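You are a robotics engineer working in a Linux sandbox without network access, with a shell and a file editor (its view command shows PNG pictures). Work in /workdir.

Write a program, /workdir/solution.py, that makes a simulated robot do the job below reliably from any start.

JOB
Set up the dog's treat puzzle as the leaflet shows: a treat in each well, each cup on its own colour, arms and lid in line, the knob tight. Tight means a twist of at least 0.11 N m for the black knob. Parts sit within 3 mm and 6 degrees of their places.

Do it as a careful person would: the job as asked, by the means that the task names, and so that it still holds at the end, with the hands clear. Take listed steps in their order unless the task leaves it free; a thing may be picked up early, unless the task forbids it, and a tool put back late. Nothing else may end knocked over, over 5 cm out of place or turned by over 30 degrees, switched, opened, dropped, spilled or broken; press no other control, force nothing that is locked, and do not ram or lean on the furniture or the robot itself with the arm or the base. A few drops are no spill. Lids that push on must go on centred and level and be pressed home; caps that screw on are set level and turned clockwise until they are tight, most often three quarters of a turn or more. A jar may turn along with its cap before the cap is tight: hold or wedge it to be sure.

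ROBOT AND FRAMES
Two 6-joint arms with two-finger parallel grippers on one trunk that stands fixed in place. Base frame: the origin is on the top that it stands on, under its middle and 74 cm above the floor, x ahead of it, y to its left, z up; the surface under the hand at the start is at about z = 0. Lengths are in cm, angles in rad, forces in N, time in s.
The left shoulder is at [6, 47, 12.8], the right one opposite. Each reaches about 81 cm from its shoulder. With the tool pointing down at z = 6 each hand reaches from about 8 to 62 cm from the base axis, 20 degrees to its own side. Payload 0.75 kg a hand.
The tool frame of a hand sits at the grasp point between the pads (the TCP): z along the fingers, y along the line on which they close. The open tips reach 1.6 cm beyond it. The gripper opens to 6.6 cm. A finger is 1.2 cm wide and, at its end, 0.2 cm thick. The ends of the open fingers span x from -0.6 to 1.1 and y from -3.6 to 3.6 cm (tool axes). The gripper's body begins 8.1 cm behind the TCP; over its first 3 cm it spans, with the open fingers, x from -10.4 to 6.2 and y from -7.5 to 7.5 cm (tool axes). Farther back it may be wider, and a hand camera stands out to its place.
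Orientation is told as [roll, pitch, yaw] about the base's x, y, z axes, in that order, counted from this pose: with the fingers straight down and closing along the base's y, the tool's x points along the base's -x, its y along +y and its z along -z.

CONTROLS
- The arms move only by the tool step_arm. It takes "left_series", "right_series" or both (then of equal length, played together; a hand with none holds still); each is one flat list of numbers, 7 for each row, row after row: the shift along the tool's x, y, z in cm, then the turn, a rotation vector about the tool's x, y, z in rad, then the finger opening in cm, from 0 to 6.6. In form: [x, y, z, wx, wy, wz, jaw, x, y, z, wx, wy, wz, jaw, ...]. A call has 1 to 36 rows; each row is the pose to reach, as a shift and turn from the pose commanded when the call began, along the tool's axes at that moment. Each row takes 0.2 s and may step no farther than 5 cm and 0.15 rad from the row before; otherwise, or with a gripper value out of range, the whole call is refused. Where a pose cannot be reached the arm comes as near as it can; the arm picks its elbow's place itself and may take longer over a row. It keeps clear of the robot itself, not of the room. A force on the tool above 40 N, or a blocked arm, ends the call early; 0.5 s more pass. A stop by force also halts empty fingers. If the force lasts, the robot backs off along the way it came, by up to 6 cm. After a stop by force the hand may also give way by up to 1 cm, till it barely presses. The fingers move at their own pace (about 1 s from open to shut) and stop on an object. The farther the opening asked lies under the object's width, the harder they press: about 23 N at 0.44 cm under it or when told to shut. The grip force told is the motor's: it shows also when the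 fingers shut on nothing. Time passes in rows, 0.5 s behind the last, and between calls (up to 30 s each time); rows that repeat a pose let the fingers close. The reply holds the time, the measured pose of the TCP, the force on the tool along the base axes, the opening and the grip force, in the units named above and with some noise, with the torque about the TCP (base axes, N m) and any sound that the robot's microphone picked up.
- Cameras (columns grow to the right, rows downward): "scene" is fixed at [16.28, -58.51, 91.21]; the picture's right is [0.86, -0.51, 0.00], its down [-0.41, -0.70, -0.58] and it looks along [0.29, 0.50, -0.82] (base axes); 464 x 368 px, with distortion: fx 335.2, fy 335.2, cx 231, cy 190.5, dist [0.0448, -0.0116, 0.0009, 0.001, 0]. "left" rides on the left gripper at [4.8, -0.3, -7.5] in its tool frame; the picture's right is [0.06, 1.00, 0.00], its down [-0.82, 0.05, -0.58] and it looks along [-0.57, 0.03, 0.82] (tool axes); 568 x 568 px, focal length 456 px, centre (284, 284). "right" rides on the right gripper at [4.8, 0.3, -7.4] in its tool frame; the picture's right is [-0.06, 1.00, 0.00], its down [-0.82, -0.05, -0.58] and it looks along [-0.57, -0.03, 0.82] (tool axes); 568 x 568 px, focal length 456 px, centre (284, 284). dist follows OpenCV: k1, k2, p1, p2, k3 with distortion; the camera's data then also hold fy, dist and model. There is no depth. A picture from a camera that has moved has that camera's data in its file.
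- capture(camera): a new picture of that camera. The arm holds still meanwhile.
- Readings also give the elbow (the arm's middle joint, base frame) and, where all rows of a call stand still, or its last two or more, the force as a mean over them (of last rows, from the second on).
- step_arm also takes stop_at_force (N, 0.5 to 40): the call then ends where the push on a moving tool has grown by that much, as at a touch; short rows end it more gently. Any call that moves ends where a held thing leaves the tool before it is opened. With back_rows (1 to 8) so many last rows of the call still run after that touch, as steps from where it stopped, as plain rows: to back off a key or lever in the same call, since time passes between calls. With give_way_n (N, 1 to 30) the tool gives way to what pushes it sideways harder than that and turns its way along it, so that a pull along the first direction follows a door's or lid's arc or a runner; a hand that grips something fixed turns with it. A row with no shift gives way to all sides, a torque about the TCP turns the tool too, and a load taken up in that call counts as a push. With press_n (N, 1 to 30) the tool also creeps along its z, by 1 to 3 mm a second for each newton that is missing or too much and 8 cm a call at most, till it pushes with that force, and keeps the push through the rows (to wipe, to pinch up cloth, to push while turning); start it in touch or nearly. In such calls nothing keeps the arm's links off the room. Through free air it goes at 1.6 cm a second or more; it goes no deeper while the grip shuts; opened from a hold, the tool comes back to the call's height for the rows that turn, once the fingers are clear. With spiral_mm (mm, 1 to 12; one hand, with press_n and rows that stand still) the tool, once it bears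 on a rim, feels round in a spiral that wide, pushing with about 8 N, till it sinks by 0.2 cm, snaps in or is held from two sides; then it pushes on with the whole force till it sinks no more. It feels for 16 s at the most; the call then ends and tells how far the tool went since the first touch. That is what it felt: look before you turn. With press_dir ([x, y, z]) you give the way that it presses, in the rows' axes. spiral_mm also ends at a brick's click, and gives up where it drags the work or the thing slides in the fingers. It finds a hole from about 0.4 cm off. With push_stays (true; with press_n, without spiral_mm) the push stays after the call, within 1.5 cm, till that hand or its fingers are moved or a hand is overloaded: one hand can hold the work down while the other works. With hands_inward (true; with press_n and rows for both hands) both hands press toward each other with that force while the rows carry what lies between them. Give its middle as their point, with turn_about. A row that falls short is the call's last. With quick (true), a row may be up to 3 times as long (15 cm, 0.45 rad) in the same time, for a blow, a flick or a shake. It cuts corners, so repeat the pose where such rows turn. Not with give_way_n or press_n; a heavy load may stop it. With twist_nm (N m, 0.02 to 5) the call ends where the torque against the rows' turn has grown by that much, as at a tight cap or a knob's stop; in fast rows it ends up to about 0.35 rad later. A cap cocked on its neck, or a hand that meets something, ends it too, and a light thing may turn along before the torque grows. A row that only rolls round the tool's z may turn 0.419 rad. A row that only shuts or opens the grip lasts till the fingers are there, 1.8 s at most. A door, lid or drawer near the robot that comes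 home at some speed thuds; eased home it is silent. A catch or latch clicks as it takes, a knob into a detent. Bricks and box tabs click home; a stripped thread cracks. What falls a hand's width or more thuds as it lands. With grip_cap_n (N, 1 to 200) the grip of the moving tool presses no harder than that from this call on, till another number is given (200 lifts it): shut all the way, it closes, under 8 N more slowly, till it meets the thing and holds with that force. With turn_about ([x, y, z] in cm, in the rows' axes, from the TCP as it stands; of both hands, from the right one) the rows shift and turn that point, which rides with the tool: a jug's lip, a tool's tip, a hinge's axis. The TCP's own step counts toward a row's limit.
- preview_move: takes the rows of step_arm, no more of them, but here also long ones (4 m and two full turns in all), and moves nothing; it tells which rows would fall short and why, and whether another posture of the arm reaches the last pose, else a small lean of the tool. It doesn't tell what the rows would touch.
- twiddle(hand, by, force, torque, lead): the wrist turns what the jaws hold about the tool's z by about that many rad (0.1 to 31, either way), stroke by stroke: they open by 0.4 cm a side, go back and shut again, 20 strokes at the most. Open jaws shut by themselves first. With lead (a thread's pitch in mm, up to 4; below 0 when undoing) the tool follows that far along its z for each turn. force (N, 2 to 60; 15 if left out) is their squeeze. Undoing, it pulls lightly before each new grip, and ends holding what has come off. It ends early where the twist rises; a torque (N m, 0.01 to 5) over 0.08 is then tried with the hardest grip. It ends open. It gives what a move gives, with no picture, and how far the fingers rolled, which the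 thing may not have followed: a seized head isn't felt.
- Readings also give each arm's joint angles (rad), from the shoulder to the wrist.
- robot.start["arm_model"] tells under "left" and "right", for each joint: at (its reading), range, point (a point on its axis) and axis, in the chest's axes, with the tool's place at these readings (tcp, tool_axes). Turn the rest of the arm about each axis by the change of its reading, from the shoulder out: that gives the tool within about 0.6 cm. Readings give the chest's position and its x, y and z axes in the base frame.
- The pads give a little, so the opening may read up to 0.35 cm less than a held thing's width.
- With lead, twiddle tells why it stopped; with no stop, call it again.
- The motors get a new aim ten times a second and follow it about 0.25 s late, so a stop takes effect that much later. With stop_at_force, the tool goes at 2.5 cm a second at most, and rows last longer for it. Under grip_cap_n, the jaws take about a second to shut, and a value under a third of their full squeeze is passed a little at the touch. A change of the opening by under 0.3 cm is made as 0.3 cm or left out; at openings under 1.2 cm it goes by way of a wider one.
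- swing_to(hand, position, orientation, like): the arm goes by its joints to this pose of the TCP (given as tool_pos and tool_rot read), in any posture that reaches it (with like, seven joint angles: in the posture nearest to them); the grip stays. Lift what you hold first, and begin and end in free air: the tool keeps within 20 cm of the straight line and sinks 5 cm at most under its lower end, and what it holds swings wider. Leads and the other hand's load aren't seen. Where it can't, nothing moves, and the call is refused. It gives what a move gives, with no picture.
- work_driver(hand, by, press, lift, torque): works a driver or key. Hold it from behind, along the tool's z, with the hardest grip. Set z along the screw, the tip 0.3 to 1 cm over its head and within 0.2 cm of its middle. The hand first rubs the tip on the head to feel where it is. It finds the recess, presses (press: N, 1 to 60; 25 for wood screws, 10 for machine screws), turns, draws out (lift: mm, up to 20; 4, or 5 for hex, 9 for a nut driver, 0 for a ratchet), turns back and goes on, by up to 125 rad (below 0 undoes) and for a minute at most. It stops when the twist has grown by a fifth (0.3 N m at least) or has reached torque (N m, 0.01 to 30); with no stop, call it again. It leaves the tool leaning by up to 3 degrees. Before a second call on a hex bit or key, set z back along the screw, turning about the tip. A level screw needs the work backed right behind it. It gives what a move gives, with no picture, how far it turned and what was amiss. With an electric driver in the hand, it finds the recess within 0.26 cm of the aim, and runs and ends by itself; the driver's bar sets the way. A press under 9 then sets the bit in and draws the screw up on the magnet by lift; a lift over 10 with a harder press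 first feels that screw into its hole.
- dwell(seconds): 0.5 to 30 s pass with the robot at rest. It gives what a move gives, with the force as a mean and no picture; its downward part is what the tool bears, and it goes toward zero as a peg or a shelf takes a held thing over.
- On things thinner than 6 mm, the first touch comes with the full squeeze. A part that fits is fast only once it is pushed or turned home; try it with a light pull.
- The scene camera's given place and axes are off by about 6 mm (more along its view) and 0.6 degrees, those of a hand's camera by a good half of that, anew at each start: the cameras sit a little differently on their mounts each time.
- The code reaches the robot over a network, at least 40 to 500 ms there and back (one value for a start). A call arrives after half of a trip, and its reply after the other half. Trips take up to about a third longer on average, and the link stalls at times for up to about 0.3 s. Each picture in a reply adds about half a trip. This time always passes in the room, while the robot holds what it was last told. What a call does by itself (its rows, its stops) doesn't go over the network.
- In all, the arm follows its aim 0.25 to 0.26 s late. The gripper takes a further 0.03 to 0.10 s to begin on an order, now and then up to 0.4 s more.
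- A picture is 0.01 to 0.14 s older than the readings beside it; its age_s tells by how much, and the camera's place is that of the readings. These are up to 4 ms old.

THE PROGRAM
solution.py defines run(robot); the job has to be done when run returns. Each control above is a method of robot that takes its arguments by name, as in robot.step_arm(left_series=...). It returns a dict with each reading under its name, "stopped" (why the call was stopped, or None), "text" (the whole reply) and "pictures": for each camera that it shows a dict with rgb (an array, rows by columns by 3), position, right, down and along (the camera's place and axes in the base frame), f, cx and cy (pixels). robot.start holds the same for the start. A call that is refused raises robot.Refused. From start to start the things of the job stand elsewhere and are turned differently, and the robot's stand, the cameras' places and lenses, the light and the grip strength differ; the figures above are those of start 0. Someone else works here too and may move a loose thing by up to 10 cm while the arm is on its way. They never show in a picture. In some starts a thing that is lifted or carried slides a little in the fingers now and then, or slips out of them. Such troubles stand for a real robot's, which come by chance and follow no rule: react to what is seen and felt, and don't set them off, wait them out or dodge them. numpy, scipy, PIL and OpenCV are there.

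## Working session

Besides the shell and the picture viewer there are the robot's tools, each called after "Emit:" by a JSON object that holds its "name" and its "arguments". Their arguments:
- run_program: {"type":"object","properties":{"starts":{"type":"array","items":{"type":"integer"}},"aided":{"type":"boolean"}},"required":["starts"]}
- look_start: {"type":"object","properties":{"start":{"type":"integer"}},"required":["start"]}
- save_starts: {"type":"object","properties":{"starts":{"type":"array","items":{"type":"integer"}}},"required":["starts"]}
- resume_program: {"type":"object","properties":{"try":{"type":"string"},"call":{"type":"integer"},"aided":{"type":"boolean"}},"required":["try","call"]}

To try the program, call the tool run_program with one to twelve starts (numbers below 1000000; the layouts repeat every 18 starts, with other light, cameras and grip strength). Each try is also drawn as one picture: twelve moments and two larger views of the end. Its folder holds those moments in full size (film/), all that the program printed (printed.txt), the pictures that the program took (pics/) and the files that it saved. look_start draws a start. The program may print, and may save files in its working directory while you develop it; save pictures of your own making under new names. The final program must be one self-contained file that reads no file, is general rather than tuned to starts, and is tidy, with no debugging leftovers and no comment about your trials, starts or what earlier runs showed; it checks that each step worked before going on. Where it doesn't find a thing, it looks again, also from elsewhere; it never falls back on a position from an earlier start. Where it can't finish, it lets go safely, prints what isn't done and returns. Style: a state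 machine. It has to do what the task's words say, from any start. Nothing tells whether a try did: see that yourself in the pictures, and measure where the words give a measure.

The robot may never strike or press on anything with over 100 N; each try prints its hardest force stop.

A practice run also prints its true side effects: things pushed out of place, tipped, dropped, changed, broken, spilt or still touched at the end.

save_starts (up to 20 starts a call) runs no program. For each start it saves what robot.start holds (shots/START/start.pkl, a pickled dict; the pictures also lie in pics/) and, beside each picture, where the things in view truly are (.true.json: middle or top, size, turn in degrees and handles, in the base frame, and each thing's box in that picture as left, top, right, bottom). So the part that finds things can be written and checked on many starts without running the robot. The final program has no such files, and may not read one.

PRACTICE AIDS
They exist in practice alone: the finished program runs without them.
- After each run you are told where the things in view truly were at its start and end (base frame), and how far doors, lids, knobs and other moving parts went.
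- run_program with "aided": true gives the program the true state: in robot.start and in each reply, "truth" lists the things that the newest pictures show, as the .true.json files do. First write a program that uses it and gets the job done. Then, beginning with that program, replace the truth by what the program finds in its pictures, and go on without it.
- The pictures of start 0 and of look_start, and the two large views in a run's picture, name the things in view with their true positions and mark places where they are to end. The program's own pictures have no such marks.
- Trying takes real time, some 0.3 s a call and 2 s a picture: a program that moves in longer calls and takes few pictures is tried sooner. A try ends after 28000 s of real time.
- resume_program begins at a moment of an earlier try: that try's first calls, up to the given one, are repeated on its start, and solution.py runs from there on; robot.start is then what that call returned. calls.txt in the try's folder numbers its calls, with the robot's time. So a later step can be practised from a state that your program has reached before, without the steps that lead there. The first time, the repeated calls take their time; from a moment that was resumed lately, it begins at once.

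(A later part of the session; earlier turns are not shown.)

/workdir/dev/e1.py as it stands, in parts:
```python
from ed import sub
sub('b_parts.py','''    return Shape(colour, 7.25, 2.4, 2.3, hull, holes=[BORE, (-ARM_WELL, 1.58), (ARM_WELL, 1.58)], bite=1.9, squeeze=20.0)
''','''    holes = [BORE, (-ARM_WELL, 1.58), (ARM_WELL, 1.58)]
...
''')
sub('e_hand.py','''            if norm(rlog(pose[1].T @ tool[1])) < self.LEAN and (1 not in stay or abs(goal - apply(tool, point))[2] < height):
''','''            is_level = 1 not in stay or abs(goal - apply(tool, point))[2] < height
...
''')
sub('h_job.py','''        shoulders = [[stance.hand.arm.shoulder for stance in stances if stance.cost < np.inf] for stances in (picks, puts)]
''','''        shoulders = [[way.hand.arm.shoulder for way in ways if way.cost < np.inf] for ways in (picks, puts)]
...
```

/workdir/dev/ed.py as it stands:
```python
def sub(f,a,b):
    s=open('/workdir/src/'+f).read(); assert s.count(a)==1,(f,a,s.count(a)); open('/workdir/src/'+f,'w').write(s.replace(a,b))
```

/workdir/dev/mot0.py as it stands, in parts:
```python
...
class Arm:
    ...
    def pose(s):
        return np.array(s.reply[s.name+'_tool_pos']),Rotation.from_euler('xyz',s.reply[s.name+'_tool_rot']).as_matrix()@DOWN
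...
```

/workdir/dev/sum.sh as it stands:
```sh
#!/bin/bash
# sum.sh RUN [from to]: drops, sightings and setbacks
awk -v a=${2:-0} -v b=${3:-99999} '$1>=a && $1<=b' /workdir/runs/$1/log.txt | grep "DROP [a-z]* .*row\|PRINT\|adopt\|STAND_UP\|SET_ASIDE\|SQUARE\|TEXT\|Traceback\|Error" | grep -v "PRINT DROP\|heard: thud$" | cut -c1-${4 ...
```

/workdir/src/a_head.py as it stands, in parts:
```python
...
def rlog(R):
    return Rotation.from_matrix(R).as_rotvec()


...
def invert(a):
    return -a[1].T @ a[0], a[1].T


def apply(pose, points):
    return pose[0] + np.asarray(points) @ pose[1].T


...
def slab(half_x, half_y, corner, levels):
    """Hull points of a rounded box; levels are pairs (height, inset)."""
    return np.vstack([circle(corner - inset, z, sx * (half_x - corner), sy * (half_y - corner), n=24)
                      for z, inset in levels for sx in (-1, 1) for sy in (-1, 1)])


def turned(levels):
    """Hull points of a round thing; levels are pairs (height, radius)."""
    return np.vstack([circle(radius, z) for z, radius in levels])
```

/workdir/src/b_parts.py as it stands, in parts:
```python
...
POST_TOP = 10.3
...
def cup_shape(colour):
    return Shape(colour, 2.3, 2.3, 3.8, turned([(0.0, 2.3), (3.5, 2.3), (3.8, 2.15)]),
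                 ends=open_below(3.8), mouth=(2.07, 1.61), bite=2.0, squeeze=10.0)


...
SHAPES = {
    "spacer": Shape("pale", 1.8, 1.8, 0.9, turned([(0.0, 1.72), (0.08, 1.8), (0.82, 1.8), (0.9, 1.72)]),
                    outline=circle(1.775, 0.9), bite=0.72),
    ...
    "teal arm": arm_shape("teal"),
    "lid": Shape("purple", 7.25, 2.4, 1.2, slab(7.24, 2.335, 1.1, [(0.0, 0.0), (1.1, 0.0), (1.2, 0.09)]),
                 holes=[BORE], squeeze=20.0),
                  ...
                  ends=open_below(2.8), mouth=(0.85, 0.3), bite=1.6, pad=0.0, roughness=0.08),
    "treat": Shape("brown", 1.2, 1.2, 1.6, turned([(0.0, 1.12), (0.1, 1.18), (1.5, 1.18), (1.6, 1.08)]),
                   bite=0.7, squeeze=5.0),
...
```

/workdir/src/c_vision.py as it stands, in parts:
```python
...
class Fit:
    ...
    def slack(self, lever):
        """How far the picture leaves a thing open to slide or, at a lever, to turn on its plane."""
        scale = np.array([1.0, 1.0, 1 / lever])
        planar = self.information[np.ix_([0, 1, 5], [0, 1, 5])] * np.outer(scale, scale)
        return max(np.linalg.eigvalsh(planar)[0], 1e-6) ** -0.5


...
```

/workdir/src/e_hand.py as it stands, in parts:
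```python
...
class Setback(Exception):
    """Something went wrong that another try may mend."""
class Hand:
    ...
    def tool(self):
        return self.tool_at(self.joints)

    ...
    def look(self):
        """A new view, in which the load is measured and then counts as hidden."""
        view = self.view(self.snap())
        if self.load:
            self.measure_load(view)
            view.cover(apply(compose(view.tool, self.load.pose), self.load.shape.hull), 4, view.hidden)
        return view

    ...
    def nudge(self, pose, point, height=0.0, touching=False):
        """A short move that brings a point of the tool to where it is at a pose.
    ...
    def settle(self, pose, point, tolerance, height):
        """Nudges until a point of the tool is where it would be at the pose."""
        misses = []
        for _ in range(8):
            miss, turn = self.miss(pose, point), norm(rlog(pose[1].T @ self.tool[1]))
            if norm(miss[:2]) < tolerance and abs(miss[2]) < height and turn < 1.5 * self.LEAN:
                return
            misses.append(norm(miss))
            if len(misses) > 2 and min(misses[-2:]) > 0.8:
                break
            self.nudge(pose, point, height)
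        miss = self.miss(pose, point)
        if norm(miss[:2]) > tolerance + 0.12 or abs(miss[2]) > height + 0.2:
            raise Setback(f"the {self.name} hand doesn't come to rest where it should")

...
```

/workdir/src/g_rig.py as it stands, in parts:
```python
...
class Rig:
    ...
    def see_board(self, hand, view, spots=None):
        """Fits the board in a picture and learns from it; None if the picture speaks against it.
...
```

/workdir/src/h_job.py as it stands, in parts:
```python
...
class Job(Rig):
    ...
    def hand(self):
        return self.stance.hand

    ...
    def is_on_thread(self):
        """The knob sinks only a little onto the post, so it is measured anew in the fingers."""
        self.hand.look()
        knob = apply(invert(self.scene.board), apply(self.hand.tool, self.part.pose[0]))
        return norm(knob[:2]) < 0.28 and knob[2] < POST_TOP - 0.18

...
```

```bash
cd /workdir/dev && python3 - <<'E'
from ed import sub
sub('h_job.py','''        """The knob sinks only a little onto the post, so it is measured anew in the fingers."""
        self.hand.look()
        knob = apply(invert(self.scene.board), apply(self.hand.tool, self.part.pose[0]))
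        return norm(knob[:2]) < 0.28 and knob[2] < POST_TOP - 0.18''','''        """The knob sinks only a little onto the post, so both are measured anew."""
        view, board = self.hand.look(), self.scene.board
        knob = apply(view.tool, self.part.pose[0])
        fit = self.see_board(self.hand, view)
        knob = apply(invert(fit.pose if fit and fit.slack(10.0) < 0.1 else board), knob)
        return norm(knob[:2]) < 0.28 and knob[2] < POST_TOP - 0.18''')
sub('b_parts.py',"turned([(0.0, 1.12), (0.1, 1.18), (1.5, 1.18), (1.6, 1.08)])","turned([(0.0, 1.07), (0.1, 1.16), (1.5, 1.16), (1.6, 1.06)])")
sub('b_parts.py',"turned([(0.0, 2.3), (3.5, 2.3), (3.8, 2.15)])","turned([(0.0, 2.28), (3.5, 2.28), (3.8, 2.11)])")
sub('b_parts.py',"turned([(0.0, 1.72), (0.08, 1.8), (0.82, 1.8), (0.9, 1.72)])","turned([(0.0, 1.74), (0.06, 1.8), (0.84, 1.8), (0.9, 1.74)])")
sub('b_parts.py',"slab(7.24, 2.335, 1.1, [(0.0, 0.0), (1.1, 0.0), (1.2, 0.09)])","slab(7.32, 2.375, 1.1, [(0.0, 0.0), (1.1, 0.0), (1.2, 0.08)])")
E
cd ..; for r in 039_start14{4,5,6,7,8,9}; do echo $r; sh dev/sum.sh $r; done; grep -c "settle n=[3-9]" runs/039*/log.txt; for r in 139:536 136:272 143:494; do echo == $r; c=${r#*:}; awk -v c=$c '$1>=c-12 && $1<=c+1' runs/036_start${r%:*}/log.txt | cut -c1-150; done
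```

```text
039_start144
  70    TEXT step_arm the left tool went since the first touch: [-0.1, 0.12, -5.95]
 100    TEXT step_arm the left tool went since the first touch: [-0.09, 0.01, -5.66] / stopped in row 3 (left hand): it sank and bears again, or is held from two sides; t
 135   adopt [('treat', [49.1, -38.8, 0.2], 'yaw 8 lean 0'), ('treat', [45.4, -45.0, 0.2], 'yaw 130 lean 0'), ('treat', [42.9, -33.7, 0.3], 'yaw 90 lean 0')]
 259    TEXT step_arm the left tool went since the first touch: [-0.12, 0.17, -1.12] / stopped in row 3 (left hand): it sank and bears again, or is held from two sides; t
 375 SQUARE orange arm on the post 
 431   adopt [('treat', [43.2, -28.5, 0.2], 'yaw 18 lean 0')]
 458   adopt [('treat', [49.6, -44.3, 0.2], 'yaw 177 lean 0'), ('treat', [48.7, -33.2, 0.2], 'yaw 40 lean 0')]
 507   adopt [('treat', [48.6, -27.5, 0.2], 'yaw 22 lean 0')]
 681 PRINT The puzzle is set up.
039_start145
 295    TEXT step_arm the left tool went since the first touch: [-0.17, 0.37, -0.17]
 297 PRINT the knob doesn't go down
 299    TEXT step_arm stopped in row 3 (left hand): the held thing left the tool; the commanded pose is now the measured one
 299 PRINT the left hand was stopped: stopped in row 3 (left hand): the held thing left the tool; the commanded pose is now the measured one
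 615 PRINT The puzzle is set up.
039_start146
 321    TEXT step_arm the left tool went since the first touch: [-0.06, 0.09, -0.45] / stopped in row 3 (left hand): it sank and bears again, or is held from two sides; t
 500   adopt [('treat', [45.7, -23.8, 0.4], 'yaw 89 lean 3')]
 514    TEXT step_arm stopped in row 7 (right hand): the held thing left the tool; the commanded pose is now the measured one
 514 PRINT the right hand was stopped: stopped in row 7 (right hand): the held thing left the tool; the commanded pose is now the measured one
 529   adopt [('treat', [15.9, 0.9, 0.2], 'yaw 106 lean 0')]
 638    TEXT step_arm stopped in row 7 (right hand): the held thing left the tool; the commanded pose is now the measured one
 638 PRINT the right hand was stopped: stopped in row 7 (right hand): the held thing left the tool; the commanded pose is now the measured one
 646   adopt [('green cup', [18.3, 1.1, 0.1], 'yaw 106 lean 0')]
 683 PRINT The puzzle is set up.
039_start147
  71    TEXT step_arm the left tool went since the first touch: [-0.08, 0.11, -0.26] / stopped in row 3 (left hand): it sank and bears again, or is held from two sides; t
 279    TEXT step_arm stopped in row 5 (left hand): the held thing left the tool; the commanded pose is now the measured one
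 279 PRINT the left hand was stopped: stopped in row 5 (left hand): the held thing left the tool; the commanded pose is now the measured one
 284   adopt [('lid', [47.5, 43.7, 0.5], 'yaw 154 lean 0')]
 647 PRINT The puzzle is set up.
039_start148
 244    TEXT step_arm the left tool went since the first touch: [-0.14, 0.17, -1.17] / stopped in row 3 (left hand): it sank and bears again, or is held from two sides; t
 357 SQUARE orange arm on the post 
 640 PRINT The puzzle is set up.
039_start149
 294    TEXT step_arm the left tool went since the first touch: [-0.05, 0.07, -0.13] / stopped in row 3 (left hand): it sank and bears again, or is held from two sides; t
 390 SQUARE orange arm on the post 
 426 SQUARE orange arm on the post 
 670 PRINT The puzzle is set up.
runs/039_start144/log.txt:6
runs/039_start145/log.txt:16
runs/039_start146/log.txt:12
runs/039_start147/log.txt:8
runs/039_start148/log.txt:11
runs/039_start149/log.txt:10
== 139:536
 524   load seen 0.73 match 1.00 d [ 0.01 -0.   -0.01] [-0.  0.  0.] at [1.22 0.01 2.6 ] open 2.22
 524   board right OK seen 0.30 match 1.00 tw [-0.03 -0.07 -0.02] [0.  0.2 0.1] slack 0.017 [36.96  0.78] 68.7
 524   inspect lid seen 0.00 match 0.00 off [0. 0. 0.] yaw -1.9 +-57.3
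 524   inspect teal arm seen 0.00 match 0.00 off [0. 0. 0.] yaw 0.5 +-57.3
 524   inspect orange arm seen 0.00 match 0.00 off [0. 0. 0.] yaw 0.1 +-57.3
 524 LOWER  right yaw 6.88 tilt 0.60 along 0.0 cost 0.83 spot None
 525     nudge z 4.30 miss [-0.25 -0.08 -0.2 ] ang 0.6 
 526   load seen 0.73 match 1.00 d [ 0.01  0.01 -0.01] [-0.  0.  0.] at [1.23 0.01 2.59] open 2.22
 526   board right OK seen 0.21 match 1.00 tw [ 0.05  0.01 -0.02] [ 0.1 -0.1 -0.1] slack 0.081 [36.99  0.8 ] 68.7
 526   inspect lid seen 0.00 match 0.00 off [0. 0. 0.] yaw -1.9 +-57.3
 526   inspect teal arm seen 0.00 match 0.00 off [0. 0. 0.] yaw 0.5 +-57.3
 526   inspect orange arm seen 0.00 match 0.00 off [0. 0. 0.] yaw 0.1 +-57.3
 527     nudge z 3.45 miss [ 0.03 -0.01  0.19] ang 0.1 
 527   settle n=1 [ 0.03 -0.01  0.19] bias [-2. -2. 16. -3. -9.  9.]
 527 INSERT  
 528     nudge z 2.37 miss [-0.03 -0.01 -0.08] ang 0.1 T
 528   settle n=0 [-0.03 -0.01 -0.08] bias [-2. -2. 16. -3. -9.  9.]
 528 RELEASE  
 529   jaw (3.1,) 3.14 calls 1 tips 3.23
 530 CHECK  
 531   board right OK seen 0.32 match 1.00 tw [-0.   -0.02  0.04] [0.  0.1 0.1] slack 0.017 [36.99  0.79] 68.7
 531   inspect lid seen 0.00 match 0.00 off [0. 0. 0.] yaw -1.9 +-57.3
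 531   inspect teal arm seen 0.00 match 0.00 off [0. 0. 0.] yaw 0.5 +-57.3
 531   inspect orange arm seen 0.00 match 0.00 off [0. 0. 0.] yaw 0.1 +-57.3
 531   inspect treat seen 0.40 match 0.00 off [ 0.35 -0.36 -0.01] yaw -0.0 +-14.9
 533   board right OK seen 0.38 match 1.00 tw [-0.02  0.01  0.04] [-0.   0.1  0. ] slack 0.016 [36.96  0.79] 68.7
 533   inspect lid seen 0.53 match 1.00 off [-0.14  0.03  0.1 ] yaw -1.8 +-0.1
 533   inspect teal arm seen 0.25 match 1.00 off [-0.01  0.    0.03] yaw 0.5 +-0.1
 533   inspect orange arm seen 0.21 match 1.00 off [ 0.01 -0.03  0.02] yaw 0.1 +-0.1
 533   inspect treat seen 1.00 match 1.00 off [-0.13  0.1  -0.  ] yaw 0.0 +-11.9
 533 NEXT_STEP  
 533 LOCATE treat in the green well 
 533 PLAN  
 533 APPROACH  right yaw 1.56 tilt 0.12 along 0.0 cost 0.26 spot None
 536   refit treat seen 1.00 match 0.60 tw [-0.14 -0.1  -0.06] [-0. -0. -0.]
 536 PRINT the treat isn't where it was
 536 RECOVER  
== 136:272
 262   load seen 0.68 match 0.82 d [ 0.01 -0.    0.  ] [-0.   0.2 -0. ] at [ 0.7  -0.01  1.92] open 4.75
 262   board left OK seen 0.12 match 1.00 tw [-0.16  0.03 -0.02] [-0.   0.  -0.2] slack 0.067 [32.35  5.11] -6.0
 262   inspect teal arm seen 0.00 match 0.00 off [0. 0. 0.] yaw -0.1 +-57.3
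 262   inspect orange arm seen 0.00 match 0.00 off [0. 0. 0.] yaw 0.1 +-57.3
 262 LOWER  left yaw -0.10 tilt 0.48 along 0.0 cost 0.23 spot None
 263     nudge z 11.60 miss [-0.2  -0.05  0.08] ang 0.2 
 264   load seen 0.68 match 0.92 d [-0.01  0.01  0.02] [-0.1  0.1 -0. ] at [ 0.69 -0.    1.94] open 4.75
 264   board left OK seen 0.16 match 1.00 tw [ 0.02 -0.   -0.01] [-0.  -0.   0.1] slack 0.045 [32.36  5.11] -6.0
 264   inspect teal arm seen 0.00 match 0.00 off [0. 0. 0.] yaw -0.1 +-57.3
 264   inspect orange arm seen 0.00 match 0.00 off [0. 0. 0.] yaw 0.1 +-57.3
 265     nudge z 10.75 miss [-0.06  0.06  0.02] ang 0.3 
 266     nudge z 10.75 miss [ 0.06 -0.1   0.28] ang 0.7 
 267     nudge z 10.75 miss [-0.08 -0.01  0.29] ang 0.2 
 268     nudge z 10.75 miss [-0.02  0.1   0.  ] ang 0.7 
 269     nudge z 10.75 miss [-0.09  0.09 -0.2 ] ang 0.4 
 270     nudge z 10.75 miss [-0.06  0.03 -0.36] ang 0.4 
 271     nudge z 10.75 miss [ 0.1  -0.08  0.14] ang 0.8 
 272     nudge z 10.75 miss [ 0.11 -0.27  0.61] ang 1.0 
 272 PRINT the left hand doesn't come to rest where it should
 272 RECOVER  
 273 CARRY  
== 143:494
 484   load seen 0.77 match 0.96 d [ 0.01 -0.   -0.01] [ 0.1  0.  -0. ] at [ 0.37 -0.    3.44] open 4.6
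 484   board right OK seen 0.37 match 1.00 tw [-0.02 -0.01  0.11] [-0.  -0.  -0.1] slack 0.009 [20.53 -1.79] 77.0
 484   inspect lid seen 0.32 match 1.00 off [ 0.03 -0.03  0.05] yaw 0.2 +-0.1
 484   inspect teal arm seen 0.18 match 0.87 off [-0.   -0.03 -0.01] yaw 0.1 +-0.1
 484   inspect orange arm seen 0.13 match 0.91 off [0.   0.01 0.01] yaw 1.2 +-0.2
 484 LOWER  right yaw 1.33 tilt 0.00 along 0.0 cost 0.22 spot None
 485     nudge z 5.20 miss [0.21 0.05 0.14] ang 0.3 
 486   load seen 0.77 match 0.96 d [-0. -0.  0.] [ 0.1 -0.  -0. ] at [ 0.37 -0.01  3.44] open 4.6
 486   board right OK seen 0.35 match 1.00 tw [-0.01 -0.03  0.02] [-0.1 -0.1  0.1] slack 0.008 [20.53 -1.82] 77.0
 486   inspect lid seen 0.18 match 1.00 off [ 0.   -0.02 -0.01] yaw 0.2 +-0.1
 486   inspect teal arm seen 0.19 match 0.91 off [-0.   -0.03 -0.02] yaw 0.1 +-0.1
 486   inspect orange arm seen 0.19 match 1.00 off [ 0.01 -0.02  0.01] yaw 0.3 +-0.1
 487     nudge z 4.35 miss [-0.07  0.05  0.02] ang 0.5 
 488     nudge z 4.35 miss [0.24 0.28 0.2 ] ang 0.7 
 489     nudge z 4.35 miss [-0.01  0.12  0.21] ang 0.7 
 490     nudge z 4.35 miss [0.04 0.07 0.31] ang 0.4 
 491     nudge z 4.35 miss [ 0.05 -0.09 -0.21] ang 0.1 
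 492     nudge z 4.35 miss [-0.1  -0.09 -0.32] ang 0.6 
 493     nudge z 4.35 miss [ 0.08 -0.02  0.02] ang 0.1 
 494     nudge z 4.35 miss [0.09 0.19 0.31] ang 0.7 
 494 PRINT the right hand doesn't come to rest where it should
 494 RECOVER  
 495 CARRY  
```

```bash
cd /workdir/dev && python3 - <<'E'
from ed import sub
sub('e_hand.py','''        """Nudges until a point of the tool is where it would be at the pose."""
        misses = []
        for _ in range(8):
            miss, turn = self.miss(pose, point), norm(rlog(pose[1].T @ self.tool[1]))
            if norm(miss[:2]) < tolerance and abs(miss[2]) < height and turn < 1.5 * self.LEAN:
                return
            misses.append(norm(miss))
            if len(misses) > 2 and min(misses[-2:]) > 0.8:
                break
            self.nudge(pose, point, height)
        miss = self.miss(pose, point)
        if norm(miss[:2]) > tolerance + 0.12 or abs(miss[2]) > height + 0.2:
            raise Setback(f"the {self.name} hand doesn't come to rest where it should")''','''        """Nudges until a point of the tool is where it would be at the pose, asking less as it takes longer."""
        misses = []
        for ease in (0.0, 0.0, 0.01, 0.02, 0.03, 0.05, 0.07, 0.1, 0.12, 0.12):
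            miss, turn = self.miss(pose, point), norm(rlog(pose[1].T @ self.tool[1]))
            if norm(miss[:2]) < tolerance + ease and abs(miss[2]) < height + 1.5 * ease and turn < 0.03 + ease / 4:
                return
            misses.append(norm(miss))
            if len(misses) > 2 and min(misses[-2:]) > 0.8 or len(misses) == 10:
                break
            self.nudge(pose, point, height)
        raise Setback(f"the {self.name} hand doesn't come to rest where it should")''')
E
cd ..; awk '$1>=375 && $1<=445' runs/039_start149/log.txt | grep -v "nudge\|board" | cut -c1-130; grep -h "nudge" runs/03[569]*/log.txt | grep -v " T$" | awk '{print $NF}' | sort -n | awk '{a[NR]=$1} END{print NR,a[int(NR*.5)],a[int(NR*.99)],a[int(NR*.999)],a[NR]}'
```

```text
 375   inspect knob seen 1.00 match 1.00 off [ 0.03 -0.11 -0.56] yaw 0.0 +-12.6
 377   settle n=2 [-0.01 -0.    0.08] bias [-2. -3. -2. -0.  3.  2.]
 378   jaw (18.0,) 3.21 calls 1 tips 10.63
 378 TURN_KNOB  
 379     swing 1.46 twist 0.08 [35.12  7.47 12.23]
 380     swing 0.96 twist 0.09 [35.12  7.47 12.23]
 381     swing 0.46 twist 0.05 [35.12  7.48 12.22]
 382     swing -0.04 twist 0.09 [35.11  7.48 12.23]
 383     swing -0.54 twist 0.03 [35.11  7.48 12.22]
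 384     swing -1.04 twist 0.19 [35.11  7.49 12.23]
 385     swing -1.24 twist 0.25 [35.12  7.5  12.23]
 386     felt 0.25
 387   jaw (5.4,) 5.4 calls 1 tips 10.63
 388 SEE_STACK  
 390   inspect lid seen 0.54 match 1.00 off [-0.08 -0.02  0.14] yaw -8.5 +-0.1
 390   inspect teal arm seen 0.20 match 1.00 off [ 0.07 -0.05  0.05] yaw 1.0 +-0.1
 390   inspect orange arm seen 0.22 match 1.00 off [-0.02 -0.07  0.05] yaw 0.2 +-0.1
 390 NEXT_STEP  
 390 SQUARE orange arm on the post 
 393   settle n=1 [-0.07 -0.03 -0.06] bias [ 2. -3. -3. -5.  2.  0.]
 395   settle n=0 [0.03 0.02 0.  ] bias [-1. -4. -3. -3.  3.  0.]
 396   jaw (6.0,) 4.77 calls 1 tips 4.49
 397   jaw (6.6,) 6.57 calls 1 tips 4.50
 398 SEE_STACK  
 400   inspect lid seen 0.55 match 0.92 off [0.01 0.08 0.06] yaw 2.0 +-0.1
 400   inspect teal arm seen 0.24 match 1.00 off [-0.06  0.04  0.04] yaw -1.8 +-0.1
 400   inspect orange arm seen 0.23 match 1.00 off [-0.01  0.03  0.01] yaw -0.4 +-0.1
 400 NEXT_STEP  
 400 LOCATE treat in the red well 
 400 PLAN  
 400 APPROACH  right yaw 0.97 tilt 0.12 along 0.0 cost 0.13 spot None
 404   refit treat seen 1.00 match 1.00 tw [-0.04 -0.08 -0.  ] [ 0. -0.  0.]
 404   TRUE loose1.0 treat 0.12 0.38 [-0.32  0.15  0.02]
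 404 GRASP  
 406   refit treat seen 1.00 match 0.92 tw [-0.01 -0.01  0.05] [-0. -0. -0.]
 406   TRUE loose0.4 treat 0.12 0.44 [-0.31  0.15 -0.04]
 407   settle n=1 [ 0.02 -0.07 -0.07] bias [-8.  1.  1. -3. -1. -1.]
 408   settle n=1 [-0.08 -0.08 -0.05] bias [-8. -1.  4. -4. -3. -1.]
 409   jaw (5.0,) 2.2 calls 1 tips 1.11
 411   load seen 0.53 match 1.00 d [-0.03  0.02  0.03] [-0. -0. -0.] at [0.36 0.02 2.36] open 2.2
 411 CARRY  
 414   load seen 0.53 match 1.00 d [-0.    0.    0.02] [-0. -0. -0.] at [0.35 0.02 2.38] open 2.2
 416   load seen 0.53 match 0.94 d [-0.01 -0.01  0.01] [ 0. -0. -0.] at [0.35 0.01 2.39] open 2.2
 416   inspect lid seen 0.28 match 1.00 off [0.03 0.06 0.06] yaw 2.1 +-0.2
 416   inspect teal arm seen 0.07 match 1.00 off [0.   0.07 0.03] yaw -1.6 +-0.6
 416   inspect orange arm seen 0.06 match 1.00 off [-0.    0.04  0.01] yaw 0.3 +-0.7
 416   TRUE loadfar treat 0.10 18.98 [-0.11  0.07  0.13]
 417 LOWER  right yaw 1.14 tilt 0.12 along 0.0 cost 0.00 spot None
 419   load seen 0.53 match 1.00 d [0. 0. 0.] [-0. -0. -0.] at [0.35 0.02 2.39] open 2.2
 419   inspect lid seen 0.22 match 1.00 off [-0.07  0.03 -0.02] yaw 1.2 +-0.1
 419   inspect teal arm seen 0.13 match 0.94 off [-0.03  0.01 -0.  ] yaw -3.1 +-0.2
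 419   inspect orange arm seen 0.12 match 0.93 off [-0.01  0.02  0.  ] yaw -1.6 +-0.2
 419   TRUE loadnear treat 0.12 4.37 [-0.04  0.04  0.13]
 420   settle n=1 [ 0.05 -0.02 -0.02] bias [-1. -0.  3.  3. -5.  0.]
 420 INSERT  
 423   settle n=2 [0.05 0.05 0.2 ] bias [-1. -0.  0.  3. -1. -2.]
 423 RELEASE  
 424   jaw (3.1,) 3.09 calls 1 tips 3.54
 425 CHECK  
 426   inspect lid seen 0.31 match 1.00 off [-0.1   0.05  0.  ] yaw 1.6 +-0.1
 426   inspect teal arm seen 0.14 match 1.00 off [-0.04  0.02 -0.02] yaw -2.9 +-0.2
 426   inspect orange arm seen 0.13 match 1.00 off [-0.03  0.03 -0.  ] yaw -1.4 +-0.2
 426   inspect treat seen 1.00 match 0.98 off [-0.13 -0.06  0.08] yaw -0.0 +-5.8
 426   TRUE placed treat 0.11 2.38 [ 0.05  0.03 -0.08]
 426 NEXT_STEP  
 426 SQUARE orange arm on the post 
 432   settle n=1 [-0.09  0.05  0.38] bias [  1.   2. -10.  -0.   8.   1.]
 434   settle n=0 [-0.07  0.01  0.07] bias [-0. -5. -3. -0.  4.  3.]
 435   jaw (6.0,) 4.78 calls 1 tips 4.40
 436   jaw (6.6,) 6.59 calls 1 tips 4.41
 437 SEE_STACK  
 439   inspect lid seen 0.55 match 0.93 off [-0.    0.03  0.13] yaw 1.7 +-0.1
 439   inspect teal arm seen 0.23 match 1.00 off [ 0.04 -0.04  0.05] yaw -0.5 +-0.1
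 439   inspect orange arm seen 0.22 match 1.00 off [-0.   -0.03  0.03] yaw 0.0 +-0.1
 439 NEXT_STEP  
 439 LOCATE treat in the yellow well 
 439 PLAN  
 439 APPROACH  right yaw 0.68 tilt 0.60 along 0.0 cost 0.00 spot None
 444   refit treat seen 1.00 match 1.00 tw [0.15 0.06 0.  ] [-0.  0.  0.]
 444   TRUE loose1.0 treat 0.60 0.39 [-0.37  0.04  0.01]
 444 GRASP  
4504 0.5 1.3 2.4 3.6
```

```bash
cd /workdir && python3 dev/build.py && wc -l solution.py src/*.py && cat dev/build.py && ls runs | tail -20
```

```text
2297 lines
  2296 solution.py
    99 src/a_head.py
   161 src/b_parts.py
   362 src/c_vision.py
   187 src/d_arm.py
   255 src/e_hand.py
   297 src/f_scene.py
   115 src/g_rig.py
   668 src/h_job.py
  4440 total
import sys,re,glob
src=''.join(open(f).read() for f in sorted(glob.glob('/workdir/src/[a-z]_*.py')))
if 'final' not in sys.argv:
    job=src[src.index('class Job'):]
    states=sorted(set(re.findall(r'(?:return|else|state =) self\.(\w+)(?![\w(.\[])',job))&set(re.findall(r'def (\w+)\(self\)',job)))
    states=sorted(set(states)|{'square','reach_knob','review','locate','finish'})
    opt=dict(a.split('=') for a in sys.argv[1:] if '=' in a)
    res=[(a.split(':')[0],int(a.split(':')[1])) for a in sys.argv[1:] if ':' in a]
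    extra=open('/workdir/dev/'+opt['extra']).read() if 'extra' in opt else ''
    src+='\n_STATES = %r\n_RESUME = %r\n_STOP = %r\n_AT = %r\n_EXTRA = %r\n'%(states,res,opt.get('stop','').split(','),opt.get('at'),extra)+open('/workdir/dev/hooks.py').read()
open('/workdir/solution.py','w').write(src)
compile(src,'s','exec'); print(len(src.split('\n')),'lines')
036_start132
036_start133
036_start134
036_start135
036_start136
036_start137
036_start138
036_start139
036_start140
036_start141
036_start142
036_start143
037_start133
038_start140
039_start144
039_start145
039_start146
039_start147
039_start148
039_start149
```

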